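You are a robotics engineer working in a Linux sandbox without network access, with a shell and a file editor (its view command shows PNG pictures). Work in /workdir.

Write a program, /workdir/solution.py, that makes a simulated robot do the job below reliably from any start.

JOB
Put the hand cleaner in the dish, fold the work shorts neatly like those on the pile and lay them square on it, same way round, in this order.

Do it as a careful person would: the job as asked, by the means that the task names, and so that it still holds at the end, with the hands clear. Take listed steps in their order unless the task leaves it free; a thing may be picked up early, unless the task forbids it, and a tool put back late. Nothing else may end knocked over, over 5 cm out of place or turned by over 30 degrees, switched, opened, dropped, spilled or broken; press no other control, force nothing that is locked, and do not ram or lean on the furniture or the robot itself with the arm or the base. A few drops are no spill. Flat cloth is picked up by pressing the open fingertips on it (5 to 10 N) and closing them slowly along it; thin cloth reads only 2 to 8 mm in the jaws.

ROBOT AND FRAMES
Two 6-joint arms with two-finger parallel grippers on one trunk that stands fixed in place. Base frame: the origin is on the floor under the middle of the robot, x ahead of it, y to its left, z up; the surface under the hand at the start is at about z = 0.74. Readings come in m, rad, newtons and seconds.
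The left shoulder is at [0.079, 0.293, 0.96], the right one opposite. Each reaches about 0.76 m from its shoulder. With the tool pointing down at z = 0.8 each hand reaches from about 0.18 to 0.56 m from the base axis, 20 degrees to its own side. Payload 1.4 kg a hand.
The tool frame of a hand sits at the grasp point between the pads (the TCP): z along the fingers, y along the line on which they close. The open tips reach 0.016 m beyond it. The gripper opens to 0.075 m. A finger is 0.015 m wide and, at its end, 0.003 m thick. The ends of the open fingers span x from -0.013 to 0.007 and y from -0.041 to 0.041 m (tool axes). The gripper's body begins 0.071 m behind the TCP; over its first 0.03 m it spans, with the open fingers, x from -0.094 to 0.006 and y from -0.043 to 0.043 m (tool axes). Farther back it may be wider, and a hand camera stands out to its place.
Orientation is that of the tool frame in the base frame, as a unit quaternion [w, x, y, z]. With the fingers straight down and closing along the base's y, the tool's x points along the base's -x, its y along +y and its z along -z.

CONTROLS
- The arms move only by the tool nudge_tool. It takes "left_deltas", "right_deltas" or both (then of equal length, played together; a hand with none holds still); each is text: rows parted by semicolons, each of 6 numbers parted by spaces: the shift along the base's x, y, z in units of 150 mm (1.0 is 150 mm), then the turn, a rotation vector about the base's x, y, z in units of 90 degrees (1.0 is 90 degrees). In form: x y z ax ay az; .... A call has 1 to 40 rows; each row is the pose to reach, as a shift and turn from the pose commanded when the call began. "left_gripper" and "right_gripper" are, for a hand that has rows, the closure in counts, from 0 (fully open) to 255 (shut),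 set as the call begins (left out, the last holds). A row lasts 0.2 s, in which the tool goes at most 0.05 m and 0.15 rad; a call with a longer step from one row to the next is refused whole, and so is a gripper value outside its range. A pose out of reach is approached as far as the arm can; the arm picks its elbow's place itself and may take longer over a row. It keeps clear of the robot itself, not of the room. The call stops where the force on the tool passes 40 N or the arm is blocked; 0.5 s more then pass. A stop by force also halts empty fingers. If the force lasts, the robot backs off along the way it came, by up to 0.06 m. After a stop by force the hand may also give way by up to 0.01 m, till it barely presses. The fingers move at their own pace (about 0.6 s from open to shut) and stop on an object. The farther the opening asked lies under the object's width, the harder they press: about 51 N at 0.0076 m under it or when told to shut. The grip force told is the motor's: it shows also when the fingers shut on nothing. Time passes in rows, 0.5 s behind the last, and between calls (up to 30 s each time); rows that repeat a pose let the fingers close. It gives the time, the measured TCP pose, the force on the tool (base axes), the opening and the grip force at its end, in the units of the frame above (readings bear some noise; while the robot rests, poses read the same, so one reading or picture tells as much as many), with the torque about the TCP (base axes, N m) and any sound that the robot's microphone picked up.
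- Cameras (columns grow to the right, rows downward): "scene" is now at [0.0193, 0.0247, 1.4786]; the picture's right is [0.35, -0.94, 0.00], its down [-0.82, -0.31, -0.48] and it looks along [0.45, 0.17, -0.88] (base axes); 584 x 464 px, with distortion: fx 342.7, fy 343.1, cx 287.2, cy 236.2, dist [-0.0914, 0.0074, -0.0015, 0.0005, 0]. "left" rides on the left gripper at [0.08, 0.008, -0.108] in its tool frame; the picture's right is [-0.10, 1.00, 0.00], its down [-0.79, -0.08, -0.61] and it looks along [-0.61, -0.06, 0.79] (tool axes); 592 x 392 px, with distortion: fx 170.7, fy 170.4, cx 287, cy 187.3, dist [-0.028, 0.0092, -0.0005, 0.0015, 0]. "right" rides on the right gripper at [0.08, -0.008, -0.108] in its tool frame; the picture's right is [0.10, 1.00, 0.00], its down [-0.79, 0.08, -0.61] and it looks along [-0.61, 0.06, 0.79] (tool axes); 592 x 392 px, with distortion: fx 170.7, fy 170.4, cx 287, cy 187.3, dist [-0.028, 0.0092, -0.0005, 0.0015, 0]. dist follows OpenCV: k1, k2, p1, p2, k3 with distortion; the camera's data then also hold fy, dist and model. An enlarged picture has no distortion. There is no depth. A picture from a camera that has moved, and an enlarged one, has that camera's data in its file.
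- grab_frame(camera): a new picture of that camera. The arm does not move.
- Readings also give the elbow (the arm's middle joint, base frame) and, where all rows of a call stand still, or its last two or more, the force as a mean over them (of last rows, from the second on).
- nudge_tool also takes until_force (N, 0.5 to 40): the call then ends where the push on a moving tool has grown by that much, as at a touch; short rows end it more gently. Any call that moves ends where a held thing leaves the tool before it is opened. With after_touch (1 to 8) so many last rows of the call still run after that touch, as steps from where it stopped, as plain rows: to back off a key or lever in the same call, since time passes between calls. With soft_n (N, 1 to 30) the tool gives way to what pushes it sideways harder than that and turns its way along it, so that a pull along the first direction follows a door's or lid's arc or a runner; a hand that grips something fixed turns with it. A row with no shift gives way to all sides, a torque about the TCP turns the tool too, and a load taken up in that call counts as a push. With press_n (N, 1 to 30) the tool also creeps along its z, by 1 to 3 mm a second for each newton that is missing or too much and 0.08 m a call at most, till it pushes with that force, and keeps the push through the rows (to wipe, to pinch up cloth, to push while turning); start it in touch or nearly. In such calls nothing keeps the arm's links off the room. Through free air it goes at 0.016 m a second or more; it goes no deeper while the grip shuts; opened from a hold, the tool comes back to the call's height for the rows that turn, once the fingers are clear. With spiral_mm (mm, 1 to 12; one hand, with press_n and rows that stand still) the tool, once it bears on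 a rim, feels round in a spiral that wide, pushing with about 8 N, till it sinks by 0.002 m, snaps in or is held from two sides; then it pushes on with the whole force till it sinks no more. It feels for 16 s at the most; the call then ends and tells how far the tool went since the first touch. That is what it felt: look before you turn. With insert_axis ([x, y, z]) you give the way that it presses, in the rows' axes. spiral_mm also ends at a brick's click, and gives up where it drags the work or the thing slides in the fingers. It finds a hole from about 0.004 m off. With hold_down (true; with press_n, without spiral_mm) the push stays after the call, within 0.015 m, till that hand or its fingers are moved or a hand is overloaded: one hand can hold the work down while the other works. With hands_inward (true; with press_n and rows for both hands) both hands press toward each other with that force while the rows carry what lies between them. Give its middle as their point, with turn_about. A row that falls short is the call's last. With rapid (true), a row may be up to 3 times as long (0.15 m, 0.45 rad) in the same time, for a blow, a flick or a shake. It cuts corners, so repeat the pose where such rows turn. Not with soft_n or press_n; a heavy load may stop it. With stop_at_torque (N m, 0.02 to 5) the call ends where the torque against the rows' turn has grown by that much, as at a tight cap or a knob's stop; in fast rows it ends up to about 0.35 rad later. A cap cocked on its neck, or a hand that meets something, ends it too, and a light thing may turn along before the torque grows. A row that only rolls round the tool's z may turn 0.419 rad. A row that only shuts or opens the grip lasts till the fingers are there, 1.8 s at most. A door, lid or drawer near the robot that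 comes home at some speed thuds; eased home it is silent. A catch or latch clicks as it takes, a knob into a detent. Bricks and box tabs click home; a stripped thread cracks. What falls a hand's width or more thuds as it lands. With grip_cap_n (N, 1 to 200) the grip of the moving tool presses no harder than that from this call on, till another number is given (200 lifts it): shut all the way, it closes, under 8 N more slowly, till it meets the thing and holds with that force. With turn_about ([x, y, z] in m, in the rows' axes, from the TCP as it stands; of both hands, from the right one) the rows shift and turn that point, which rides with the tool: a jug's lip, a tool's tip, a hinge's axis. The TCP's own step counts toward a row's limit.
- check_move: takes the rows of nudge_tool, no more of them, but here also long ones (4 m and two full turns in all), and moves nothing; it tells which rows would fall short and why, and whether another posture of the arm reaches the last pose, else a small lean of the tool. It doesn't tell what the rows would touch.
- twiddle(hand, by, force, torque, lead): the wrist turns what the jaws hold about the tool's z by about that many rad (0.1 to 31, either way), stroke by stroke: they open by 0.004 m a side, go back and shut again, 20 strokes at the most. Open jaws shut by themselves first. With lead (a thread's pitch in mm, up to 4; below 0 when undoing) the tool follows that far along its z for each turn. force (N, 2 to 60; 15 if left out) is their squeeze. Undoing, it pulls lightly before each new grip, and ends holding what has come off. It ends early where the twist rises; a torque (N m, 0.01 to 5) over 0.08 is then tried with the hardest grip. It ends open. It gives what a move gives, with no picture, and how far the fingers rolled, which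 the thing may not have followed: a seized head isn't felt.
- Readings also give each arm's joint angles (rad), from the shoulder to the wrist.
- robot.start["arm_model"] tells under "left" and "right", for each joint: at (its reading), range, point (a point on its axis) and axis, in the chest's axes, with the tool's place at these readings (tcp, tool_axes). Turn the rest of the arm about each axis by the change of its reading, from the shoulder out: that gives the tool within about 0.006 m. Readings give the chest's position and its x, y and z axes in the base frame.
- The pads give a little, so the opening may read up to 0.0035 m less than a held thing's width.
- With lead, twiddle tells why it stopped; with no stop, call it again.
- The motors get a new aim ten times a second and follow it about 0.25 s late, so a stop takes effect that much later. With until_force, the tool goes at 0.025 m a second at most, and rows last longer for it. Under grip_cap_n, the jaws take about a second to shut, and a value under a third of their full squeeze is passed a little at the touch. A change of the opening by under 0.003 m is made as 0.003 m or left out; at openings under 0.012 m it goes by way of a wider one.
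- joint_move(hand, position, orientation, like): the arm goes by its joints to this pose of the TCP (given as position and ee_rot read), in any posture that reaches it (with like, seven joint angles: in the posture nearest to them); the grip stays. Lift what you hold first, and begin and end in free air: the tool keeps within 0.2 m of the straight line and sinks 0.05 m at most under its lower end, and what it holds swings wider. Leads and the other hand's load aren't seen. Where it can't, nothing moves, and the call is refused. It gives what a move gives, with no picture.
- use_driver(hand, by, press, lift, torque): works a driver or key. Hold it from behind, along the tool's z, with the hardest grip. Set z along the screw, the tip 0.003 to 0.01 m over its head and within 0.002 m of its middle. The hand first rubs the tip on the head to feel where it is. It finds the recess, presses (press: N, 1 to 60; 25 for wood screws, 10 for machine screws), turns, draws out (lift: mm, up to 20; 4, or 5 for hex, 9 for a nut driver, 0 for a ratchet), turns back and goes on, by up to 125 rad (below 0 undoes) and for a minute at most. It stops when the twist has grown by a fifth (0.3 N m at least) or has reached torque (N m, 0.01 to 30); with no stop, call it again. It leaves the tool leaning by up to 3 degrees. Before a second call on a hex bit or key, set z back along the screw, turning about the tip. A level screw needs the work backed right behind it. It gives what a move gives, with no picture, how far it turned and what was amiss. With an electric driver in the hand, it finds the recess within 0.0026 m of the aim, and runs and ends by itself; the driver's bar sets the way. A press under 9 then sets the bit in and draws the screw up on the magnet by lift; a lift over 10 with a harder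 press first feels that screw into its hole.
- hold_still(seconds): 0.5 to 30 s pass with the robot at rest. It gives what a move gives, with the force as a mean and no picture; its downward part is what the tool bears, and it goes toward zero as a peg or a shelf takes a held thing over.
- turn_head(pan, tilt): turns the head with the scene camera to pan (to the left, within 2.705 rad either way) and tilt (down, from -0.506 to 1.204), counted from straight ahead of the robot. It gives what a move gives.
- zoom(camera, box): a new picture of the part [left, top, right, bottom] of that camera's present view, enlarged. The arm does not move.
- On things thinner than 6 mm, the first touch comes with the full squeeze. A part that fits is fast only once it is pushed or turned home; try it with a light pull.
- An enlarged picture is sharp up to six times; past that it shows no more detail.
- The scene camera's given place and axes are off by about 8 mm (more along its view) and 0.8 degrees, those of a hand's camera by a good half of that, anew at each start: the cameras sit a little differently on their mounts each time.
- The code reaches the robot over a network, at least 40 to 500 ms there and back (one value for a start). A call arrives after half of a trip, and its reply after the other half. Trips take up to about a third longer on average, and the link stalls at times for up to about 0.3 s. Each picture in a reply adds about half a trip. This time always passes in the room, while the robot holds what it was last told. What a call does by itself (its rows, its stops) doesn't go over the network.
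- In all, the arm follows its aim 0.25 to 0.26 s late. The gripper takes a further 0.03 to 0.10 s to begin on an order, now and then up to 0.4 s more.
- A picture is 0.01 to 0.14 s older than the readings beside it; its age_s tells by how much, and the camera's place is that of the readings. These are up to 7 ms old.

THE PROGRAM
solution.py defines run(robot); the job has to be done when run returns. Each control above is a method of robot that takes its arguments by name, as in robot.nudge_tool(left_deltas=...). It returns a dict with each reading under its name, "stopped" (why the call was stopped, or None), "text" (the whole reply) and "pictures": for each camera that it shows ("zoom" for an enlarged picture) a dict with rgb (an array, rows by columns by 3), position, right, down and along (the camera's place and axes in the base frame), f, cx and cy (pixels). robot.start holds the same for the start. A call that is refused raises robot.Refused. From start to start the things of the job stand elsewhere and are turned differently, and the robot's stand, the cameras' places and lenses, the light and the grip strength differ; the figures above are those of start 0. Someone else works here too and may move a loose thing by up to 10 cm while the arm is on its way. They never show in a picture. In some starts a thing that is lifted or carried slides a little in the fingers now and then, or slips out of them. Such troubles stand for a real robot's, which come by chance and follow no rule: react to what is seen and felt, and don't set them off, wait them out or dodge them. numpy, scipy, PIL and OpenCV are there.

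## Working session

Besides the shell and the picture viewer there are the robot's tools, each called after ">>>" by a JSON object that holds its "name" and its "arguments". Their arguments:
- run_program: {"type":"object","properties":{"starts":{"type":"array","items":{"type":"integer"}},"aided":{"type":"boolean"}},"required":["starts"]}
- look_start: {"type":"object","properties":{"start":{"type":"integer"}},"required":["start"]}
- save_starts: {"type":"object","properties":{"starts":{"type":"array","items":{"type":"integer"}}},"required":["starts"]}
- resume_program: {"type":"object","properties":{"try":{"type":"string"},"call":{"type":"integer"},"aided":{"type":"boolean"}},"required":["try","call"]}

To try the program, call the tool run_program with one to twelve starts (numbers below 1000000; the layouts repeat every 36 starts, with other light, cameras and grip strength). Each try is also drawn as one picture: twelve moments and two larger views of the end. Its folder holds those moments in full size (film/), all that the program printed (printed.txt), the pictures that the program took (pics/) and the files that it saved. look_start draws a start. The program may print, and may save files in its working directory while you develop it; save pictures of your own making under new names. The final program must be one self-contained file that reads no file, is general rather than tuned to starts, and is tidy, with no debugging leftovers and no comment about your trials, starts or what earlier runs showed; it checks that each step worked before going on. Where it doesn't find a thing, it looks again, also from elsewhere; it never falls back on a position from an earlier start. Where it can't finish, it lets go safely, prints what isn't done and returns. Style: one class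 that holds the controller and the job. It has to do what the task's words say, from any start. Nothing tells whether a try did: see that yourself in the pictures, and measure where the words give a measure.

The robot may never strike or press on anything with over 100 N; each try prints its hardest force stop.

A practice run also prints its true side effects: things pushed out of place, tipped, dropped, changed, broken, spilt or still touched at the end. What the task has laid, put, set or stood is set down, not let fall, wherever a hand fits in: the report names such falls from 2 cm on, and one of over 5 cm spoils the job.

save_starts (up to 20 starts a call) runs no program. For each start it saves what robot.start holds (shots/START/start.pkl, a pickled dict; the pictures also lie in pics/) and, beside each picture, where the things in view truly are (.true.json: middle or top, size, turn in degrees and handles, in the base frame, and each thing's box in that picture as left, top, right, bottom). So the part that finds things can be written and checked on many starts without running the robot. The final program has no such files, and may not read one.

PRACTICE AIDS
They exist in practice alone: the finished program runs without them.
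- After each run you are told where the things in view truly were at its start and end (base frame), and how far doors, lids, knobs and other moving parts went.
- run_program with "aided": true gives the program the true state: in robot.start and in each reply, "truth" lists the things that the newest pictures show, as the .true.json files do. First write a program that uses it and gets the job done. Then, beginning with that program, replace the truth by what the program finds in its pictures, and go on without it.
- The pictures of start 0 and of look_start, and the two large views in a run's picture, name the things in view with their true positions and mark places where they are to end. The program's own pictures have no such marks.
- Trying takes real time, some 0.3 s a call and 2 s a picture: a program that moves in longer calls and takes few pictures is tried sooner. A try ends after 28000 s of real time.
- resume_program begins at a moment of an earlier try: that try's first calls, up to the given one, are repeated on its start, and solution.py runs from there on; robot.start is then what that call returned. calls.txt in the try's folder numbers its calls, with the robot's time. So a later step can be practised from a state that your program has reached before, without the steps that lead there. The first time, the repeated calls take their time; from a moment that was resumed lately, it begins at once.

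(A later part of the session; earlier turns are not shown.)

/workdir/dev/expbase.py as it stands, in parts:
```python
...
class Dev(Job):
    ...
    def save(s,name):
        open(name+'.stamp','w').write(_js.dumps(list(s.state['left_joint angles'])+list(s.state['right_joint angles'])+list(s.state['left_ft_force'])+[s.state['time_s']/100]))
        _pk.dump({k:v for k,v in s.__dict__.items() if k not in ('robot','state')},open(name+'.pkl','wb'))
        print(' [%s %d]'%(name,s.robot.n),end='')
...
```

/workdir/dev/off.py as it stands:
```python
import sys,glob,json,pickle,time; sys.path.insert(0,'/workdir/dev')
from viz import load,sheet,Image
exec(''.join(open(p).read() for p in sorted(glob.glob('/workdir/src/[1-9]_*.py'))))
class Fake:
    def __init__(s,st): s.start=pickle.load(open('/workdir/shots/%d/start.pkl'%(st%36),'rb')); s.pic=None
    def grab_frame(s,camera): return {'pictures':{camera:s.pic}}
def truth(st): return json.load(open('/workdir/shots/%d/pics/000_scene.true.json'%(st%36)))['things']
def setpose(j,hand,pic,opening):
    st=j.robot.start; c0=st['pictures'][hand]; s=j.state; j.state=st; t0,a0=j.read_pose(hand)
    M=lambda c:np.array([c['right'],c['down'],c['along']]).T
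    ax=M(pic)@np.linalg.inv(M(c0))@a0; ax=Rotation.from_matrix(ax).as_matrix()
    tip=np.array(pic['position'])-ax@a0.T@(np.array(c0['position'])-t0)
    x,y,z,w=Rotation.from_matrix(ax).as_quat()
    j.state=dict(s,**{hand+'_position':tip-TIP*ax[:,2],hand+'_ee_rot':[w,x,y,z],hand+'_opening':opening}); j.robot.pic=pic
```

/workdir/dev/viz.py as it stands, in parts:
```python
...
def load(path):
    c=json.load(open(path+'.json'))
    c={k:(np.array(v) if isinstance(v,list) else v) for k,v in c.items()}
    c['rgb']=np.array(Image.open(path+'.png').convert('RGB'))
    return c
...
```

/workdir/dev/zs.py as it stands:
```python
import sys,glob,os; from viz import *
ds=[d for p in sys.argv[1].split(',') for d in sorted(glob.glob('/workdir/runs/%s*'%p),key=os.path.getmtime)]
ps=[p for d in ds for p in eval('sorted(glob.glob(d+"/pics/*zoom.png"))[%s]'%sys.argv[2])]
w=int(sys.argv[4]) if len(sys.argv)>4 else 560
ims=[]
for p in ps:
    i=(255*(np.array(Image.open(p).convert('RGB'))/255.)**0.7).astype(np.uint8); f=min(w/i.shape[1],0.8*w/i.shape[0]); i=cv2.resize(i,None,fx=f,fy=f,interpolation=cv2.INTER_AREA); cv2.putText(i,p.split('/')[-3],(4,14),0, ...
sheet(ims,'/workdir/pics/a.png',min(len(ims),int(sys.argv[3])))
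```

>>> {"name": "run_program", "arguments": {"starts": [20,26,21,17,35,34], "aided": true}}

```text
start 20: the program ran to its end; ended at 164 s after 115 calls; force stops 0; side effects: none; picture: runs/057_start20/film.png
truly, at the start (base frame, m): hand cleaner middle [0.306, -0.284, 0.798], turned -89.0 degrees; dish top [0.612, -0.126, 0.744], turned -100.0 degrees; blue work shorts middle [0.418, 0.24, 0.743], its own corners (two of the hem, then the upper outer ends) [[0.164, 0.544, 0.746], [0.197, -0.089, 0.746], [0.67, 0.054, 0.747], [0.649, 0.447, 0.751]], the middle of its top edge [0.66, 0.252, 0.742], 100% lying open; folded blue shorts middle [0.311, -0.328, 0.764], turned -88.0 degrees; folded blue shorts middle [0.291, -0.331, 0.748], turned -91.0 degrees; dish middle [0.612, -0.126, 0.75], turned -100.0 degrees
truly, at the end (base frame, m): hand cleaner middle [0.61, -0.13, 0.77], turned -20.0 degrees; dish top [0.612, -0.126, 0.744], turned -100.0 degrees; blue work shorts middle [0.286, -0.307, 0.782], its own corners (two of the hem, then the upper outer ends) [[0.298, -0.495, 0.775], [0.327, -0.496, 0.781], [0.449, -0.374, 0.777], [0.434, -0.36, 0.797]], the middle of its top edge [0.45, -0.179, 0.783], 31% lying open; folded blue shorts middle [0.309, -0.328, 0.764], turned -88.0 degrees; folded blue shorts middle [0.291, -0.331, 0.748], turned -91.0 degrees; dish middle [0.612, -0.126, 0.75], turned -100.0 degrees
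layout 20 jar True; [jar 25] new0; pinch 3.3; rims 19 -191 u91; rims -2 -191 u65;
 HALF hem -1 17 waist -5 5 top 0.768 slid -6 -1 1.2 seen yaw err -1.3; crease -1; [half 53] new0; pinch 9.5 8.1; [held 61] [draped 71] band 303 -26 at 62 -44 58 -231 z 799 799 lean 0 0 Fy 0 6; !88 left an: row 1 (row 1: the arm would meet the robot's body; s; !89 left an: row 1 (row 1: the arm would meet the robot's body; s; band 281 -60 at 45 -40 45 -225 z 800 798 lean -18 -21 Fy -4 2; !93 left an: row 1 (row 1: the arm would meet the robot's body; s; !94 left an: row 1 (row 1: the arm would meet the robot's body; s; !95 left an: row 1 (row 1: the arm would meet the robot's body; s; band 275 -61 at 42 -39 33 -221 z 800 796 lean -19 -19 Fy -5 4; !98 left an: row 1 (row 1: the arm would meet the robot's body; s; !98 rightcan: row 1 (row 1: the arm would meet the robot's body; ; !99 left an: row 1 (row 1: the arm would meet the robot's body; s; !99 rightcan: row 1 (row 1: the arm would meet the robot's body; ; !100 left an: row 1 (row 1: the arm would meet the robot's body; s; !100 rightcan: row 1 (row 1: the arm would meet the robot's body; ; band 275 -61 at 42 -39 31 -220 z 800 796 lean -19 -19 Fy -5 3; !103 left an: row 1 (row 1: the arm would meet the robot's body; s; !103 rightcan: row 1 (row 1: the arm would meet the robot's body; ; !104 left an: row 1 (row 1: the arm would meet the robot's body; s; !104 rightcan: row 1 (row 1: the arm would meet the robot's body; ; !105 left an: row 1 (row 1: the arm would meet the robot's body; s; !105 rightcan: row 1 (row 1: the arm would meet the robot's body; ; [square 105] RESULT hems 120 -324 / 149 -326 waists 261 -194 / 275 -209 neck 283 -14 top 0.825
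 [end 111]Done.

start 26: the program ran to its end; ended at 112 s after 79 calls; force stops 0; side effects: none; picture: runs/057_start26/film.png
truly, at the start (base frame, m): hand cleaner middle [0.372, -0.281, 0.798], turned -93.0 degrees; dish top [0.62, -0.234, 0.744], turned -112.0 degrees; blue work shorts middle [0.468, 0.19, 0.743], its own corners (two of the hem, then the upper outer ends) [[0.214, 0.494, 0.746], [0.247, -0.139, 0.746], [0.72, 0.004, 0.747], [0.699, 0.397, 0.751]], the middle of its top edge [0.71, 0.202, 0.742], 100% lying open; folded blue shorts middle [0.374, -0.325, 0.764], turned -91.0 degrees; folded blue shorts middle [0.354, -0.325, 0.748], turned -94.0 degrees; dish middle [0.62, -0.234, 0.75], turned -112.0 degrees
truly, at the end (base frame, m): hand cleaner middle [0.623, -0.236, 0.77], turned -65.0 degrees; dish top [0.62, -0.234, 0.744], turned -112.0 degrees; blue work shorts middle [0.459, 0.203, 0.743], its own corners (two of the hem, then the upper outer ends) [[0.225, 0.508, 0.745], [0.251, -0.134, 0.744], [0.707, 0.018, 0.745], [0.687, 0.409, 0.75]], the middle of its top edge [0.697, 0.216, 0.742], 100% lying open
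layout 26 jar True; [jar 26] new21; pinch 2.0; new54; pinch 2.8;
 HALF hem 25 642 waist 11 391 top 0.761 slid -4 5 1.8 seen yaw err -1.6; crease 0; [half 79]Not done: folding the shorts lengthwise; folding the shorts across and laying them on the pile

start 21: the program ran to its end; ended at 174 s after 102 calls; force stops 0; side effects: none; picture: runs/057_start21/film.png
truly, at the start (base frame, m): hand cleaner middle [0.312, -0.282, 0.798], turned -88.0 degrees; dish top [0.544, -0.154, 0.744], turned -107.0 degrees; blue work shorts middle [0.418, 0.19, 0.743], its own corners (two of the hem, then the upper outer ends) [[0.164, 0.494, 0.746], [0.197, -0.139, 0.746], [0.67, 0.004, 0.747], [0.649, 0.397, 0.751]], the middle of its top edge [0.66, 0.202, 0.742], 100% lying open; folded blue shorts middle [0.318, -0.326, 0.764], turned -87.0 degrees; folded blue shorts middle [0.299, -0.328, 0.748], turned -90.0 degrees; dish middle [0.544, -0.154, 0.75], turned -107.0 degrees
truly, at the end (base frame, m): hand cleaner middle [0.542, -0.153, 0.77], turned -34.0 degrees; dish top [0.544, -0.154, 0.744], turned -107.0 degrees; blue work shorts middle [0.3, -0.298, 0.782], its own corners (two of the hem, then the upper outer ends) [[0.382, -0.453, 0.773], [0.396, -0.452, 0.776], [0.455, -0.355, 0.774], [0.452, -0.352, 0.791]], the middle of its top edge [0.443, -0.161, 0.785], 29% lying open; folded blue shorts middle [0.318, -0.326, 0.764], turned -87.0 degrees; folded blue shorts middle [0.299, -0.328, 0.748], turned -90.0 degrees; dish middle [0.544, -0.154, 0.75], turned -107.0 degrees
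layout 21 jar True; [jar 28] new0; pinch 3.9; rims 15 -190 u89; rims -2 -190 u68;
 HALF hem 0 3 waist -2 5 top 0.766 slid -4 0 1.0 seen yaw err -0.7; crease 2; [half 57] new0; pinch 8.1 7.6; [held 66] [draped 76] band 294 10 at 56 -43 57 -262 z 798 797 lean 11 12 Fy 5 1; band 273 -2 at 37 -41 26 -262 z 797 796 lean -1 -1 Fy 6 0; [square 92] RESULT hems 196 -288 / 210 -288 waists 271 -191 / 274 -194 neck 272 0 top 0.809
 [end 98]Done.

start 17: the program ran to its end; ended at 142 s after 103 calls; force stops 0; side effects: none; picture: runs/057_start17/film.png
truly, at the start (base frame, m): hand cleaner middle [0.374, -0.354, 0.798], turned -91.0 degrees; dish top [0.623, -0.23, 0.744], turned -93.0 degrees; blue work shorts middle [0.468, 0.14, 0.743], its own corners (two of the hem, then the upper outer ends) [[0.214, 0.444, 0.746], [0.247, -0.189, 0.746], [0.72, -0.046, 0.747], [0.699, 0.347, 0.751]], the middle of its top edge [0.71, 0.152, 0.742], 100% lying open; folded blue shorts middle [0.378, -0.398, 0.764], turned -90.0 degrees; folded blue shorts middle [0.358, -0.4, 0.748], turned -92.0 degrees
truly, at the end (base frame, m): hand cleaner middle [0.621, -0.228, 0.77], turned -47.0 degrees; dish top [0.623, -0.23, 0.744], turned -93.0 degrees; blue work shorts middle [0.36, -0.37, 0.781], its own corners (two of the hem, then the upper outer ends) [[0.44, -0.536, 0.773], [0.468, -0.522, 0.775], [0.516, -0.425, 0.777], [0.509, -0.414, 0.791]], the middle of its top edge [0.499, -0.229, 0.782], 31% lying open; folded blue shorts middle [0.377, -0.398, 0.764], turned -90.0 degrees; folded blue shorts middle [0.358, -0.4, 0.748], turned -92.0 degrees; dish middle [0.623, -0.23, 0.75], turned -93.0 degrees
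layout 17 jar True; [jar 27] new73; pinch 3.8; rims 13 -192 u88; rims -5 -192 u66;
 HALF hem 5 -3 waist -1 6 top 0.767 slid -5 -1 0.9 seen yaw err -0.1; crease 5; [half 58] new0; pinch 8.3 8.7; [held 67] [draped 77] band 295 -9 at 58 -42 59 -264 z 797 795 lean 28 34 Fy -9 0; band 276 3 at 36 -35 33 -258 z 798 795 lean 26 31 Fy -9 4; band 269 -1 at 29 -33 25 -257 z 798 797 lean 24 29 Fy -13 0; [square 93] RESULT hems 201 -296 / 229 -282 waists 270 -174 / 277 -185 neck 260 11 top 0.812
 [end 99]Done.

start 35: the program ran to its end; ended at 171 s after 98 calls; force stops 0; side effects: none; picture: runs/057_start35/film.png
truly, at the start (base frame, m): hand cleaner middle [0.429, -0.266, 0.798], turned -93.0 degrees; dish top [0.758, -0.185, 0.744], turned -57.0 degrees; blue work shorts middle [0.518, 0.24, 0.743], its own corners (two of the hem, then the upper outer ends) [[0.264, 0.544, 0.746], [0.297, -0.089, 0.746], [0.77, 0.054, 0.747], [0.749, 0.446, 0.751]], the middle of its top edge [0.76, 0.252, 0.742], 100% lying open; folded blue shorts middle [0.431, -0.309, 0.764], turned -92.0 degrees; folded blue shorts middle [0.411, -0.308, 0.748], turned -94.0 degrees
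truly, at the end (base frame, m): hand cleaner middle [0.755, -0.186, 0.77], turned -91.0 degrees; dish top [0.758, -0.185, 0.744], turned -57.0 degrees; blue work shorts middle [0.412, -0.281, 0.782], its own corners (two of the hem, then the upper outer ends) [[0.44, -0.453, 0.773], [0.464, -0.474, 0.777], [0.563, -0.346, 0.777], [0.56, -0.335, 0.791]], the middle of its top edge [0.569, -0.15, 0.777], 32% lying open; folded blue shorts middle [0.429, -0.309, 0.764], turned -91.0 degrees; folded blue shorts middle [0.411, -0.308, 0.748], turned -94.0 degrees; dish middle [0.758, -0.185, 0.75], turned -57.0 degrees
layout 35 jar True; [jar 26] new184; pinch 3.4; rims 19 -178 u91; rims 9 -187 u80;
 HALF hem 16 -6 waist 8 23 top 0.766 slid -6 1 1.2 seen yaw err -1.6; crease 5; [half 56] new0; pinch 8.8 7.5; [held 68] [draped 78] band 291 0 at 59 -42 56 -252 z 799 794 lean 27 27 Fy -6 3; band 274 5 at 41 -37 34 -246 z 799 796 lean 26 24 Fy -9 4; [square 88] RESULT hems 153 -302 / 178 -322 waists 269 -179 / 272 -190 neck 271 6 top 0.806
 [end 94]Done.

start 34: the program ran to its end; ended at 157 s after 102 calls; force stops 0; side effects: none; picture: runs/057_start34/film.png
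truly, at the start (base frame, m): hand cleaner middle [0.321, -0.247, 0.798], turned -91.0 degrees; dish top [0.647, -0.164, 0.744], turned -91.0 degrees; blue work shorts middle [0.443, 0.31, 0.743], its own corners (two of the hem, then the upper outer ends) [[0.159, 0.586, 0.747], [0.258, -0.041, 0.746], [0.713, 0.151, 0.747], [0.651, 0.539, 0.751]], the middle of its top edge [0.682, 0.347, 0.742], 100% lying open; folded blue shorts middle [0.324, -0.291, 0.764], turned -90.0 degrees; folded blue shorts middle [0.305, -0.293, 0.748], turned -93.0 degrees
truly, at the end (base frame, m): hand cleaner middle [0.644, -0.168, 0.77], turned -47.0 degrees; dish top [0.647, -0.164, 0.744], turned -91.0 degrees; blue work shorts middle [0.305, -0.275, 0.782], its own corners (two of the hem, then the upper outer ends) [[0.358, -0.451, 0.773], [0.389, -0.446, 0.775], [0.462, -0.337, 0.778], [0.46, -0.315, 0.794]], the middle of its top edge [0.454, -0.139, 0.777], 31% lying open; folded blue shorts middle [0.324, -0.291, 0.764], turned -90.0 degrees; folded blue shorts middle [0.305, -0.293, 0.748], turned -93.0 degrees; dish middle [0.647, -0.164, 0.75], turned -91.0 degrees
layout 34 jar True; [jar 31] new0; pinch 3.6; rims None u91; rims None u72;
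 HALF hem 5 5 waist 1 13 top 0.766 slid -3 1 0.9 seen yaw err -0.6; crease 2; [half 60] new0; pinch 7.5 9.0; [held 68] [draped 78] band 291 -20 at 60 -41 58 -266 z 796 798 lean 18 15 Fy -8 1; band 274 -7 at 37 -30 38 -255 z 795 796 lean 3 3 Fy 2 0; [square 92] RESULT hems 173 -318 / 204 -313 waists 275 -182 / 277 -204 neck 269 -6 top 0.821
 [end 98]Done.
```

```bash
cd /workdir/dev; python - <<'E'
import pickle,glob,numpy as np
from scipy.spatial.transform import Rotation as R
np.set_printoptions(precision=1,suppress=True)
for d in sorted(glob.glob('/workdir/runs/05[37]_*/held.pkl')):
    j=pickle.load(open(d,'rb')); print(d[14:-9],*['%s %s %s |'%(j['shift'][h]*1000,np.degrees(R.from_matrix(j['skew'][h]).as_rotvec()),j['grips'][h]*1000) for h in ('left','right')])
E
ls ../runs/057_start20/pics | grep png | tr '\n' ' ';ls ../runs/057_start26/pics | grep png | tr '\n' ' '; python zs.py 057 0:1 6 300; cp ../pics/a.png ../pics/b.png; python res.py 057_start20,057_start21,057_start17,057_start35,057_start34 -2:-1 6 0.8; python - <<'E'
from PIL import Image
a,b=Image.open('/workdir/pics/a.png'),Image.open('/workdir/pics/b.png'); W=Image.new('RGB',(max(a.width,b.width),a.height+b.height)); W.paste(b,(0,0)); W.paste(a,(0,b.height)); W.save('/workdir/pics/a.png')
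E
```

```text
053_start10 [  2.4 -13.8   1.8] [ 1.  -3.  -1.2] [203.7 -28.9] | [  1.3 -17.4   1.1] [-1.2  1.  -0.3] [ 204.3 -249.2] |
053_start20 [ 4.3 -5.3  2. ] [0.1 2.  1.5] [204.5 -39.1] | [-2.9 -4.6  3.8] [-6.   1.8  3.4] [ 204.8 -257.9] |
053_start26 [12.9 -5.5  2.1] [0.8 2.5 1.9] [203.6 -40. ] | [  3.6 -12.8   6.1] [-3.7  5.1 -2. ] [ 205.2 -257. ] |
053_start28 [-1.9  9.5 -1.9] [ 1.9  2.5 -0.4] [205.  -28.1] | [-11.3  -4.    1.1] [-0.8 -0.5 -4.5] [ 205.4 -247.5] |
053_start29 [-3.8  3.4  0.4] [ 0.9  1.2 -2.6] [205.2 -39.6] | [-6.7 -3.1  0.4] [-1.4  0.7  2.2] [ 203.2 -257.6] |
053_start4 [-5.3  8.   8.4] [-1.3 -0.9  1.1] [203.  -27.1] | [-5.   2.9 -6.5] [ 2.  -2.3 -1.3] [ 203.1 -246.8] |
057_start17 [21.9  6.4  3.7] [-0.9  0.1 -1.2] [205.7 -34.6] | [13.7  5.   1.3] [-1.1  2.8 -1.2] [ 203.8 -256.5] |
057_start20 [ 5.5 -4.9  1.8] [0.3 2.1 1.6] [205.  -41.5] | [-5.2 -4.5  4. ] [-6.5  2.   3.2] [ 202.7 -258.6] |
057_start21 [11.3 -7.7  3.9] [-2.4 -1.3 -0.8] [205.9 -39.2] | [  1.5 -13.   -4.4] [ 2.  -4.4 -1.9] [ 205.9 -257.6] |
057_start34 [19.1 -9.   5.7] [-2.9 -0.4 -1. ] [204.7 -37.5] | [ 7.8 -6.9  0.3] [-1.3  1.1  1.4] [ 204.5 -258.3] |
057_start35 [ 15.5 -12.1   1.5] [1.5 1.2 2.5] [203.1 -34.1] | [ 12.6 -20.    1.9] [0.7 1.6 2.4] [ 202.8 -257. ] |
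000_left.png 000_right.png 000_scene.png 003_scene.png 007_right.png 009_right.png 011_right.png 015_right.png 021_right.png 031_scene.png 034_left.png 038_left.png 039_right.png 044_scene.png 045_left.png 055_scene.png 057_scene.png 064_scene.png 065_zoom.png 068_scene.png 099_scene.png 107_scene.png 113_scene.png 118_scene.png 129_zoom.png 132_left.png 133_zoom.png 000_left.png 000_right.png 000_scene.png 003_scene.png 006_right.png 009_right.png 011_right.png 014_right.png 019_right.png 030_scene.png 033_left.png 037_left.png 038_right.png 043_scene.png 044_left.png 057_scene.png 059_scene.png 061_left.png 066_left.png 067_right.png 072_scene.png 073_left.png 084_scene.png 086_scene.png 088_scene.png 090_scene.png 092_scene.png 093_zoom.png 
```

```bash
cd /workdir; ls; wc -l src/*.py; cat src/1_core.py
```

```text
__pycache__
dev
pics
runs
shots
solution.py
src
start0
  252 src/1_core.py
  286 src/2_vision.py
  287 src/3_cloth.py
  102 src/4_jar.py
   31 src/5_run.py
    4 src/9_main.py
  962 total
"""Put the hand cleaner in the dish, then fold the work shorts and lay them on the pile."""
import re

import cv2
import numpy as np
from scipy import ndimage, optimize
from scipy.spatial.transform import Rotation

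HANDS = ("left", "right")
UP = np.array([0.0, 0.0, 1.0])
RING = np.array([[np.cos(angle), np.sin(angle), 0] for angle in np.radians(np.arange(0, 360, 15))])
JOINTS = [0, 1, 3, 4, 5, 6]     # the entries of the joint readings that move
TIP = 0.016                     # from the TCP to the fingertips
WIDE = 0.075                    # the widest opening

TABLE = 0.74
CLOTH_TOP = TABLE + 0.004
PILE_TOP = TABLE + 0.032
DISH_FLOOR, DISH_RIM = TABLE + 0.004, TABLE + 0.02
DISH_HALF = np.array([0.055, 0.05])
JAR_RADIUS, JAR_HEIGHT = 0.0265, 0.052
JAR_GRIP = 0.036                # the height above its foot at which the hand cleaner is held

# The left half of the flat shorts: (from the hem, from the centre line), crotch first.
HALF = np.array([[191, 0], [179, 12], [158, 18], [0, 35], [0, 317], [167, 303], [192, 287], [248, 281],
                 [300, 267], [348, 249], [398, 226], [445, 200], [485, 197], [481, 150], [481, 0]]) / 1000
OUTLINE = np.r_[HALF, HALF[-2:0:-1] * [1, -1]]
LENGTH = 0.481
FOLDED_LENGTH, FOLDED_WIDTH = 0.272, 0.317
HALVED_WAIST = 0.188            # the width of the waistband once the shorts are halved
FLIP_AT = 0.07                  # how far from the hem the left half is taken to be turned over
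FOLD_AT = 0.205                 # how far from the hem the shorts are folded across
FOLD_ROLL = 0.012               # the width that the round of the lengthwise fold takes up
ONE_PLY, TWO_PLIES, FOUR_PLIES = 0.001, 0.0029, 0.0047      # the least openings of fingers that hold these

# Top views of the table: the x of each row and the y of each column.
CELL = 0.002
GRID = np.dstack(np.meshgrid(np.arange(0.08, 0.96, CELL), np.arange(-0.70, 0.82, CELL), indexing="ij"))


class Job:
    """Controller and job. A pose is (fingertip place, tool axes); a frame is (x, y, yaw) on the table."""

    def __init__(self, robot):
        self.robot = robot
        self.state = robot.start
        self.arms = {hand: self.read_arm(robot.start, hand) for hand in HANDS}
        self.shift = {hand: np.zeros(3) for hand in HANDS}      # true fingertip place less the one read
        self.skew = {hand: np.eye(3) for hand in HANDS}         # true tool axes in those read
        self.mount = {hand: None for hand in HANDS}             # error of the hand camera's place, tool axes
        self.head_error = np.zeros(6)                           # turn and shift of the scene camera
        self.scene = None                                       # the last picture of the scene camera
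        self.shorts = self.pile = self.dish = None              # two frames and a place
        self.shorts_mask = self.pile_mask = self.hidden = None  # top views
        self.landmarks = []
        self.crease = 0.0                                       # the v of the lengthwise fold in the shorts' frame
        self.across = {}                                        # the hands' errors where they pinch the second fold
        self.grips = {}                                         # the (u, v) of the shorts that each hand holds
        for hand in HANDS:
            self.fit_mount(hand, self.prepare(robot.start["pictures"][hand]))

    # ---------------------------------------------------------------- geometry

    @staticmethod
    def turn(vector):
        return cv2.Rodrigues(np.array(vector, float))[0]

    @staticmethod
    def between(first, second):
        """The rotation vector that takes the first axes to the second."""
        return Rotation.from_matrix(second @ first.T).as_rotvec()

    @staticmethod
    def attitude(heading, pitch=0.0, lean=0.0):
        """Tool axes from degrees: fingers down, closing across the heading, then pitched along it and leant left."""
        return Rotation.from_euler("ZXY", [heading, lean, -pitch], degrees=True).as_matrix() @ np.diag([-1.0, 1, -1])

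    @staticmethod
    def along(heading):
        return np.array([np.cos(np.radians(heading)), np.sin(np.radians(heading)), 0.0])

    def spot(self, frame, u, v, z):
        """The place that lies u along and v to the left in a frame."""
        return np.array([frame[0], frame[1], z]) + u * self.along(frame[2]) + v * self.along(frame[2] + 90)

    def local(self, frame, points):
        """The (u, v) of places in a frame."""
        axes = np.array([self.along(frame[2])[:2], self.along(frame[2] + 90)[:2]])
        return (points[..., :2] - frame[:2]) @ axes.T

    def shifted(self, frame, u, v=0.0, turn=0.0):
        return np.r_[self.spot(frame, u, v, 0)[:2], frame[2] + turn]

    def bearing(self, hand, place):
        """Direction in degrees and distance of a place from an arm's base."""
        x, y = place[:2] - self.arms[hand]["point"][0, :2]
        return np.degrees(np.arctan2(y, x)), np.hypot(x, y)

    # -------------------------------------------------------------- kinematics

    @staticmethod
    def read_arm(start, hand):
        model, chest = start["arm_model"][hand], np.array(start["chest position"])
        arm = {key: np.array(model[key])[JOINTS] for key in ("at", "range", "point", "axis")}
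        arm["point"] += chest
        arm["axis"] /= np.linalg.norm(arm["axis"], axis=1)[:, None]
        arm["range"] += [0.09, -0.09]
        arm["range"][2] = 0.7, 2.75     # the elbow stays short of stretched and of folded
        arm["axes"] = Rotation.from_matrix(np.array(model["tool_axes"]).T).as_matrix()
        arm["tip"] = np.array(model["tcp"]) + chest + TIP * arm["axes"][:, 2]
        return arm

    def forward(self, hand, joints):
        """Fingertip place, tool axes and Jacobian at these joint angles."""
        arm = self.arms[hand]
        turn, shift, points, axes = np.eye(3), np.zeros(3), [], []
        for point, axis, change in zip(arm["point"], arm["axis"], joints - arm["at"]):
            points.append(turn @ point + shift)
            axes.append(turn @ axis)
            step = self.turn(axis * change)
            shift = shift + turn @ (point - step @ point)
            turn = turn @ step
        tip = turn @ arm["tip"] + shift
        return tip, turn @ arm["axes"], np.c_[np.cross(axes, tip - points), axes].T

    def nearest(self, hand, pose, joints):
        """The pose in reach that keeps the fingertips' place and gives up least of the attitude, and its joints."""
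        low, high = self.arms[hand]["range"].T
        weight = np.array([50.0, 50, 50, 1, 1, 1])

        def errors(joints):
            tip, axes, _ = self.forward(hand, joints)
            return weight * np.r_[tip - pose[0], self.between(pose[1], axes)]

        joints = optimize.least_squares(errors, np.clip(joints, low + 0.01, high - 0.01),
                                        lambda joints: weight[:, None] * self.forward(hand, joints)[2],
                                        (low, high), ftol=1e-5, xtol=1e-4, max_nfev=100).x
        return self.forward(hand, joints)[:2], joints

    # ------------------------------------------------------------------ motion

    def read_pose(self, hand):
        w, x, y, z = self.state[hand + "_ee_rot"]
        axes = Rotation.from_quat([x, y, z, w]).as_matrix()
        return np.array(self.state[hand + "_position"]) + TIP * axes[:, 2], axes

    def pose(self, hand):
        """Where the hand is believed to be: its readings with what its camera last showed of their error."""
        tip, axes = self.read_pose(hand)
        return tip + self.shift[hand], axes @ self.skew[hand]

    def opening(self, hand):
        return self.state[hand + "_opening"]

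    def subdivide(self, paths, step, angle):
        """Paths of equal length, from their second pose on, in steps no longer than these."""
        rows = {hand: [] for hand in paths}
        for legs in zip(*(zip(path, path[1:]) for path in paths.values())):
            turns = [self.between(a[1], b[1]) for a, b in legs]
            lengths = [np.linalg.norm(b[0] - a[0]) / step for a, b in legs]
            count = int(max(lengths + [np.linalg.norm(turn) / angle for turn in turns])) + 1
            for hand, (a, b), turn in zip(paths, legs, turns):
                rows[hand] += [(a[0] + t * (b[0] - a[0]), self.turn(t * turn) @ a[1])
                               for t in np.arange(1, count + 1) / count]
        return rows

    def feasible(self, hand, path):
        joints = np.array(self.state[hand + "_joint angles"])[JOINTS]
        poses = []
        for pose in path:
            pose, joints = self.nearest(hand, pose, joints)
            poses.append(pose)
        return poses

    def as_read(self, hand, pose):
        return pose[0] - self.shift[hand], pose[1] @ self.skew[hand].T

    def deltas(self, rows):
        """The rows of a call. They count from the pose that is read, so the arm's present sag is carried along."""
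        texts = {}
        for hand, poses in rows.items():
            start, start_axes = self.read_pose(hand)
            deltas = [np.r_[(tip - start - TIP * (axes - start_axes)[:, 2]) / 0.15,
                            self.between(start_axes, axes) / (np.pi / 2)] for tip, axes in poses]
            texts[hand + "_deltas"] = "; ".join(" ".join("%.5f" % v for v in row) for row in deltas)
        return texts

    def send(self, rows, opening=None, **options):
        if opening is not None:
            options.update({hand + "_gripper": int(255 * (1 - opening / WIDE)) for hand in rows})
        self.state = self.robot.nudge_tool(**self.deltas(rows), **options)

    def meets_body(self, goals):
        """Whether the robot's body is in the way of these poses, with a little room to spare."""
        rows = {hand: self.feasible(hand, [self.as_read(hand, (tip - [0.004, 0, 0], axes))])
                for hand, (tip, axes) in goals.items()}
        return "body" in self.robot.check_move(**self.deltas(rows))["text"]

    def move(self, goals, speed=0.22, opening=None):
        """Take the hands together through their poses (one, or a list), at m/s. True if they came through."""
        paths = {}
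        for hand, goal in goals.items():
            poses = goal if isinstance(goal, list) else [goal]
            paths[hand] = [self.read_pose(hand)] + [self.as_read(hand, pose) for pose in poses]
        step = 0.2 * speed
        paths = {hand: self.feasible(hand, path) for hand, path in self.subdivide(paths, step, 0.14).items()}
        for _ in range(6):
            rows = self.subdivide({hand: [self.read_pose(hand)] + path for hand, path in paths.items()}, 0.047, 0.147)
            self.send({hand: poses[:40] for hand, poses in rows.items()}, opening)
            if self.state["stopped"]:
                return False
            short = re.search(r"out of reach.*?row (\d+)", self.state["text"])
            paths = {hand: poses[int(short.group(1)) if short else 40:] for hand, poses in rows.items()}
            if not all(paths.values()):
                return not short
        return False

    def miss(self, hand, goal):
        """How far the hand is from the nearest pose in reach; a turn counts as the way of a point 0.12 m off."""
        goal = self.feasible(hand, [self.as_read(hand, goal)])[0]
        tip, axes = self.read_pose(hand)
        return max(np.linalg.norm(goal[0] - tip), 0.12 * np.linalg.norm(self.between(axes, goal[1])))

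    def settle(self, goals, within=0.003):
        """Work off what friction and sag leave between the hands and their poses."""
        for _ in range(4):
            goals = {hand: goal for hand, goal in goals.items() if self.miss(hand, goal) > within}
            if not goals or not self.move(goals, 0.1):
                break

    def stay(self, hands, rows, opening=None, **options):
        self.send({hand: [self.read_pose(hand)] * rows for hand in hands}, opening, **options)

    def rise(self, hands, height, speed=0.15, opening=None):
        return self.move({hand: (self.pose(hand)[0] + height * UP, self.pose(hand)[1]) for hand in hands},
                         speed, opening)

    def park(self, hands=HANDS):
        """Lift the hands out of the scene camera's way; one that the robot's body holds up first goes ahead."""
        for _ in range(3):
            goals = {}
            for hand in hands:
                side = 1 if hand == "left" else -1
                tip, axes = self.pose(hand)
                if tip[2] < 1.12 or side * tip[1] < 0.3:
                    first = np.array([np.clip(tip[0], 0.33, 0.55), tip[1], max(tip[2], 0.88)])
                    goals[hand] = [(first, axes), (np.array([0.38, 0.31 * side, 1.02]), self.attitude(0, 30)),
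                                   (np.array([0.40, 0.35 * side, 1.2]), self.attitude(8 * side, 70))]
            if not goals or self.move(goals):
                return
            self.move({hand: (self.pose(hand)[0] + [0.05, 0, 0], self.pose(hand)[1]) for hand in goals}, 0.1)
```

```bash
cd /workdir; cat src/2_vision.py
```

```text
    # ------------------------------------------------------------------ vision

    def prepare(self, picture):
        """A picture with its blueness (tint, 0 on what is grey) and brightness."""
        view = {key: np.array(value) if isinstance(value, list) else value for key, value in picture.items()}
        smooth = cv2.GaussianBlur(view["rgb"].astype(np.float32), (0, 0), 0.6)
        tint, light = np.log((smooth[..., 2] + 10) / (smooth[..., 0] + 10)), smooth.mean(2)
        grey = tint[(light > min(100, np.percentile(light, 70))) & (tint < 0.06)]
        view.update(tint=tint - (np.median(grey) if grey.size else 0), light=light)
        return view

    @staticmethod
    def moved(view, turn, shift, about):
        axes = {key: turn @ view[key] for key in ("right", "down", "along")}
        return dict(view, position=about + shift + turn @ (view["position"] - about), **axes)

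    @staticmethod
    def lens(view):
        return np.array([[view["f"], 0, view["cx"]], [0, view["fy"], view["cy"]], [0, 0, 1]]), view["dist"]

    @staticmethod
    def project(view, points):
        offset = points - view["position"]
        depth = np.maximum(offset @ view["along"], 1e-3)
        x, y = (np.clip(offset @ view[axis] / depth, -2.4, 2.4) for axis in ("right", "down"))
        k1, k2, p1, p2, k3 = view["dist"]
        r = x * x + y * y
        gain = 1 + r * (k1 + r * (k2 + r * k3))
        return np.stack([view["cx"] + view["f"] * (x * gain + 2 * p1 * x * y + p2 * (r + 2 * x * x)),
                         view["cy"] + view["fy"] * (y * gain + 2 * p2 * x * y + p1 * (r + 2 * y * y))], -1)

    def rays(self, view, pixels):
        flat = cv2.undistortPoints(np.array(pixels, float).reshape(-1, 1, 2), *self.lens(view))[:, 0]
        return flat[:, :1] * view["right"] + flat[:, 1:] * view["down"] + view["along"]

    @staticmethod
    def land(origin, rays, z):
        return origin + rays * (z - origin[2]) / np.minimum(rays[:, 2:], -1e-3)

    def top_view(self, view, image, z):
        pixels = self.project(view, np.dstack([GRID, np.full(GRID.shape[:2], z)])).astype(np.float32)
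        return cv2.remap(image.astype(np.float32), pixels[..., 0], pixels[..., 1], cv2.INTER_LINEAR)

    @staticmethod
    def lookup(field, points):
        cells = np.moveaxis((points[..., :2] - GRID[0, 0]) / CELL, -1, 0)
        return ndimage.map_coordinates(field, cells, order=1, mode="nearest")

    @staticmethod
    def distances(mask):
        """The distance from a mask's rim, negative within it."""
        outside, inside = ndimage.distance_transform_edt(~mask), ndimage.distance_transform_edt(mask)
        return CELL * np.where(mask, 0.5 - inside, outside - 0.5)

    @staticmethod
    def off_polygon(polygon, points):
        """The distance from a clockwise polygon, negative within it."""
        sides, offsets = np.roll(polygon, -1, 0) - polygon, points[:, None] - polygon
        share = np.clip((offsets * sides).sum(-1) / (sides * sides).sum(-1), 0, 1)
        gaps = np.linalg.norm(offsets - share[..., None] * sides, axis=-1)
        side, each = gaps.argmin(1), np.arange(len(points))
        cross = sides[side, 0] * offsets[each, side, 1] - sides[side, 1] * offsets[each, side, 0]
        return gaps[each, side] * np.sign(cross)

    @staticmethod
    def blobs(mask, least):
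        """The connected parts of a mask, largest first."""
        labels, _ = ndimage.label(mask)
        sizes = np.bincount(labels.ravel())
        return [labels == k for k in np.argsort(-sizes) if k and sizes[k] >= least]

    @staticmethod
    def blue(view):
        return ndimage.binary_opening((view["tint"] > 0.18) & (view["light"] > 30), iterations=2)

    def cloth_edges(self, view):
        """Rays to where blue cloth ends against the bright table."""
        level = view["tint"] - 0.17
        bright = ndimage.maximum_filter(np.where(level < -0.08, view["light"], 0), 5)
        wanted = ndimage.binary_dilation(self.blue(view), iterations=2) & (bright > 0.55 * np.percentile(bright, 95))
        pixels = []
        for down, right in ((0, 1), (1, 0)):
            here, there = level[:-1, :-1], np.roll(level, (-down, -right), (0, 1))[:-1, :-1]
            row, column = np.nonzero((here * there < 0) & wanted[:-1, :-1])
            share = here[row, column] / (here - there)[row, column]
            pixels.append(np.c_[column + share * right, row + share * down])
        pixels = np.concatenate(pixels)
        return self.rays(view, pixels) if len(pixels) else np.zeros((0, 3))

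    def look(self):
        """A new, corrected picture of the scene camera."""
        view = self.prepare(self.robot.grab_frame(camera="scene")["pictures"]["scene"])
        self.scene = self.moved(view, self.turn(self.head_error[:3]), self.head_error[3:], view["position"])
        return self.scene

    def find_flat_shorts(self):
        """Fit the shorts' outline; its known shape also shows the error of the scene camera's tilt and height."""
        view = self.scene
        parts = self.blobs(self.top_view(view, self.blue(view), CLOTH_TOP) > 0.5, 0.15 / CELL ** 2)
        if not parts:
            return False
        rays = self.cloth_edges(view)
        rays = rays[self.lookup(self.distances(parts[0]), self.land(view["position"], rays, CLOTH_TOP)) < 0.01][::3]

        def misses(x):
            points = self.land(view["position"] + x[3:6], rays @ self.turn(x[:3]).T, CLOTH_TOP)
            return self.off_polygon(OUTLINE, self.local(x[6:9], points)) - x[9]

        centre = GRID[parts[0]].mean(0)
        x = min((np.r_[np.zeros(6), centre - 0.22 * self.along(yaw)[:2], yaw, 0] for yaw in range(-180, 180, 10)),
                key=lambda guess: np.minimum(np.abs(misses(guess)), 0.05).sum())
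        for noise in (0.02, 0.002):
            x = optimize.least_squares(
                lambda x: np.r_[np.arcsinh(misses(x) / noise), x[:3] / 0.014, x[3:6] / 0.009, x[9] / 0.0005],
                x, x_scale=[0.01] * 8 + [1, 0.001]).x
        if np.percentile(np.abs(misses(x)), 70) > 0.003:
            return False
        self.shorts = x[6:9]
        self.head_error += x[:6]
        self.scene = self.moved(view, self.turn(x[:3]), x[3:6], view["position"])
        return True

    def find_pile(self):
        """The frame of the pile's top garment: its near left corner, and the way to its waistband."""
        cloth = self.blue(self.scene) | ndimage.binary_dilation(self.orange(self.scene))
        low, high = (self.top_view(self.scene, cloth, z) > 0.5 for z in (CLOTH_TOP, PILE_TOP))
        flat = self.local(self.shorts, GRID)
        flat = (flat[..., 0] > -0.02) & (np.abs(flat[..., 1]) < self.half_width(flat[..., 0]) + 0.008)
        parts = [part for part in self.blobs(low & high & ~flat, 0.04 / CELL ** 2) if part.sum() < 0.11 / CELL ** 2]
        if not parts:
            return False
        footprint = ndimage.binary_fill_holes(parts[0])
        columns = np.nonzero(footprint.any(0))[0]
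        columns = columns[int(0.5 * len(columns)):int(0.9 * len(columns))]
        far = GRID[len(GRID) - 1 - footprint[::-1, columns].argmax(0), columns]
        yaw = -np.degrees(np.arctan(np.polyfit(far[:, 1], far[:, 0], 1)[0]))
        frame = np.r_[far.mean(0), yaw]
        u, v = self.local(frame, GRID[footprint]).T
        self.pile = np.r_[self.spot(frame, -FOLDED_LENGTH + 0.004, v[np.abs(u + 0.1) < 0.05].max(), 0)[:2], yaw]
        self.pile_mask = footprint
        return True

    @staticmethod
    def half_width(u):
        return np.interp(u, HALF[4:-2, 0], HALF[4:-2, 1])

    def line_image(self, view):
        """The sharp edges of grey things, each as the cosine and sine of twice its direction; shadows drop out."""
        down, right = np.gradient(view["light"] / np.percentile(view["light"], 90))
        steep = np.hypot(down, right)
        sharp = np.clip((steep - ndimage.grey_opening(steep, 5)) / 0.02, 0, 1)
        sharp[ndimage.binary_dilation(self.blue(view) | self.orange(view), iterations=3)] = 0
        twice = 2 * np.arctan2(right, -down)
        return np.dstack([sharp * np.cos(twice), sharp * np.sin(twice)]).astype(np.float32)

    def find_dish(self, view, near, radius, doubt):
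        """The middle of the dish's floor: where its model, tried all about a place, lies best on the edges seen.

        The camera's height may be off by doubt, and its tilt by five times as many radians.
        """
        outward = np.array([[1, 0], [0, 1], [-1, 0], [0, -1]])
        square = outward[:, None] + np.linspace(-0.8, 0.8, 7)[:, None] * outward[:, None, ::-1]
        model = np.array([np.dstack([square * (DISH_HALF - inset), np.full((4, 7), z - DISH_FLOOR)])
                          for inset, z in ((0.001, DISH_RIM), (0.001, TABLE), (0.007, DISH_FLOOR + 0.002))])

        def scores(x, lines):
            axes = (Rotation.from_rotvec(x[:, 3:] * [1, 1, 0]) * Rotation.from_rotvec(x[:, 3:] * [0, 0, 1])).as_matrix()
            pixels = self.project(view, x[:, None, :3] + model.reshape(-1, 3) @ axes.transpose(0, 2, 1))
            seen = cv2.remap(lines, pixels.astype(np.float32), None, cv2.INTER_LINEAR).reshape(-1, 3, 4, 7, 2).mean(3)
            way = (pixels[:, 6::7] - pixels[:, ::7]).reshape(-1, 3, 4, 2)
            twice = 2 * np.arctan2(way[..., 1], way[..., 0])
            rim, foot, floor = np.moveaxis(seen[..., 0] * np.cos(twice) + seen[..., 1] * np.sin(twice), 1, 0)
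            facing = ((view["position"] - x[:, :3])[:, None] @ axes[..., :2] @ outward.T)[:, 0] > 0.05
            sides = np.sqrt(np.maximum(rim + np.where(facing, foot, floor), 0) / 2 + 0.01)
            edge_on = np.maximum(np.cos(twice[:, 0] - np.roll(twice[:, 0], 1, 1)).mean(1) - 0.4, 0)
            unlikely = (((x[:, 2:5] - [DISH_FLOOR, 0, 0]) / doubt / [1, 5, 5]) ** 2).sum(1)
            return sides.mean(1) - edge_on - 0.01 * unlikely

        random, lines = np.random.default_rng(0), self.line_image(view)
        x = np.r_[near[:2], DISH_FLOOR, 0, 0, 0] + random.uniform(-1, 1, (30000, 6)) * [
            radius, radius, doubt, 5 * doubt, 5 * doubt, np.pi]
        pixel = np.linalg.norm(near - view["position"]) / view["f"]
        for step in np.geomspace(0.007, 0.0007, 14):
            x = x[np.argsort(-scores(x, cv2.GaussianBlur(lines, (0, 0), 0.5 + 0.6 * step / pixel)))[:200]]
            noise = step * np.array([1, 1, 50 * doubt, 400 * doubt, 400 * doubt, 20])
            x = np.r_[x, np.repeat(x, 12, 0) + noise * random.normal(size=(2400, 6))]
        return x[0] if scores(x[:1], lines)[0] > 0.63 else None

    @staticmethod
    def orange(view):
        return ndimage.binary_opening(view["tint"] < np.where(view["rgb"][..., 0] > 235, -0.25, -0.55))

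    def find_jar(self, view, z, slack):
        """The foot of the hand cleaner, from its orange outline; its height is z, give or take slack."""
        parts = [part for part in self.blobs(self.orange(view), 60)[:4] if np.percentile(view["tint"][part], 25) < -1]
        if not parts:
            return None
        pixels = np.argwhere(parts[0])[:, ::-1]
        model = np.r_[JAR_RADIUS * RING, (JAR_RADIUS + 0.001) * RING + JAR_HEIGHT * UP]
        ray = self.rays(view, pixels.mean(0))[0]
        guess = view["position"] + ray * view["f"] * 0.055 / np.sqrt(len(pixels)) - JAR_HEIGHT / 2 * UP
        extents = (pixels @ RING[:, :2].T).max(0) + 0.3
        return optimize.least_squares(
            lambda foot: np.r_[np.arcsinh((self.project(view, foot + model) @ RING[:, :2].T).max(0) - extents),
                               3 * (foot[2] - z) / slack], guess, x_scale=0.01).x

    def fit_mount(self, hand, view):
        """Learn the error of a hand camera's place from where it shows the open fingertips."""
        tip, axes = self.read_pose(hand)
        ends = np.array([tip + axes @ [0.007, side * (self.opening(hand) / 2 + 0.0025), 0] for side in (-1, 1)])
        dark = (np.abs(view["tint"] + 0.1) < 0.3) & (view["light"] < 0.55 * np.percentile(view["light"], 92))
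        seen = []
        for u, v in self.project(view, ends).round().astype(int):
            window = ndimage.binary_opening(dark[v - 20:v + 31, u - 20:u + 21], np.ones((2, 2)))
            fingers = [part for part in self.blobs(window, 30) if part[-1].any() and not part[0].any()]
            if not fingers:
                return
            row, column = np.nonzero(fingers[0])
            seen.append([column[row <= row.min() + 2].mean() + u - 20, row.min() + v - 20.5])
        fit = optimize.least_squares(lambda x: np.r_[(self.project(view, ends - axes @ x) - seen).ravel(), x / 0.005],
                                     np.zeros(3), x_scale=0.01)
        if fit.cost < 8:
            self.mount[hand] = fit.x

    def peer(self, hand):
        """A new picture of a hand's camera, placed where that hand is believed to be."""
        view = self.prepare(self.robot.grab_frame(camera=hand)["pictures"][hand])
        if self.mount[hand] is None and self.opening(hand) > 0.07:
            self.fit_mount(hand, view)
        tip, axes = self.read_pose(hand)
        if self.mount[hand] is not None:
            view["position"] = view["position"] + axes @ self.mount[hand]
        return self.moved(view, axes @ self.skew[hand] @ axes.T, self.shift[hand], tip)

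    def map_cloth(self, thickness):
        """Note the outlines of the pile and of the shorts, as thick as given, for the hands to find their way by."""
        blue = self.blue(self.scene)
        levels = (CLOTH_TOP, CLOTH_TOP + thickness)
        shorts = np.all([self.top_view(self.scene, blue, z) > 0.5 for z in levels], 0)
        shorts &= ~ndimage.binary_dilation(self.pile_mask, iterations=8)
        self.shorts_mask = (self.blobs(shorts, 1) or [shorts])[0]
        self.landmarks = [(self.distances(self.shorts_mask), levels),
                          (self.distances(self.pile_mask), (CLOTH_TOP, PILE_TOP - 0.004))]
        light = self.top_view(self.scene, np.where(blue, 255, self.scene["light"]), CLOTH_TOP)
        self.hidden = ndimage.binary_dilation((light < 0.5 * np.percentile(light[light < 250], 90))
                                              & (GRID[..., 0] < 0.24), iterations=8).astype(float)

    def locate(self, hand):
        """Find where a hand truly is, by laying the cloth's edges in its picture on those of the scene camera."""
        view = self.peer(hand)
        tip, axes = self.pose(hand)
        lever, rays = view["position"] - tip, self.cloth_edges(view)
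        points = self.land(view["position"], rays, CLOTH_TOP)
        ranges = np.linalg.norm(points - view["position"], axis=1)
        keep = np.nonzero((ranges < 0.55) & (self.lookup(self.hidden, points) < 0.5))[0]
        if len(keep) < 60:
            return False
        keep = keep[::1 + len(keep) // 300]
        rays, noise = rays[keep], 0.001 + 0.005 * ranges[keep] ** 2 / (view["position"][2] - TABLE)

        def misses(x):
            turn = self.turn(x[:3])
            origin, turned = tip + x[3:] + turn @ lever, rays @ turn.T
            return np.min([self.lookup(field, self.land(origin, turned, z))
                           for field, levels in self.landmarks for z in levels], 0) / noise

        def cost(x, blur):
            lost = misses(x) / blur
            return np.r_[0.3 * np.sign(lost) * np.sqrt(np.log1p(lost ** 2)), x[:3] / 0.06, x[3:5] / 0.015,
                         (x[5] + self.shift[hand][2]) / 0.004]

        fits = []
        for roll, pitch in ((0, 0), (0.07, 0), (-0.07, 0), (0, 0.07), (0, -0.07)):
            x = np.r_[roll, pitch, np.zeros(4)]
            for blur in (8, 3, 1):
                x = optimize.least_squares(cost, x, args=(blur,), x_scale=[0.05] * 3 + [0.01] * 3, max_nfev=25).x
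            fits.append((np.mean(np.abs(misses(x)) < 2), x))
            if fits[-1][0] > 0.92:
                break
        share, x = min(fits, key=lambda fit: np.sum(cost(fit[1], 1) ** 2))
        if share < 0.7:
            return False
        self.shift[hand] = self.shift[hand] + x[3:]
        self.skew[hand] = self.read_pose(hand)[1].T @ self.turn(x[:3]) @ axes
        return True
```

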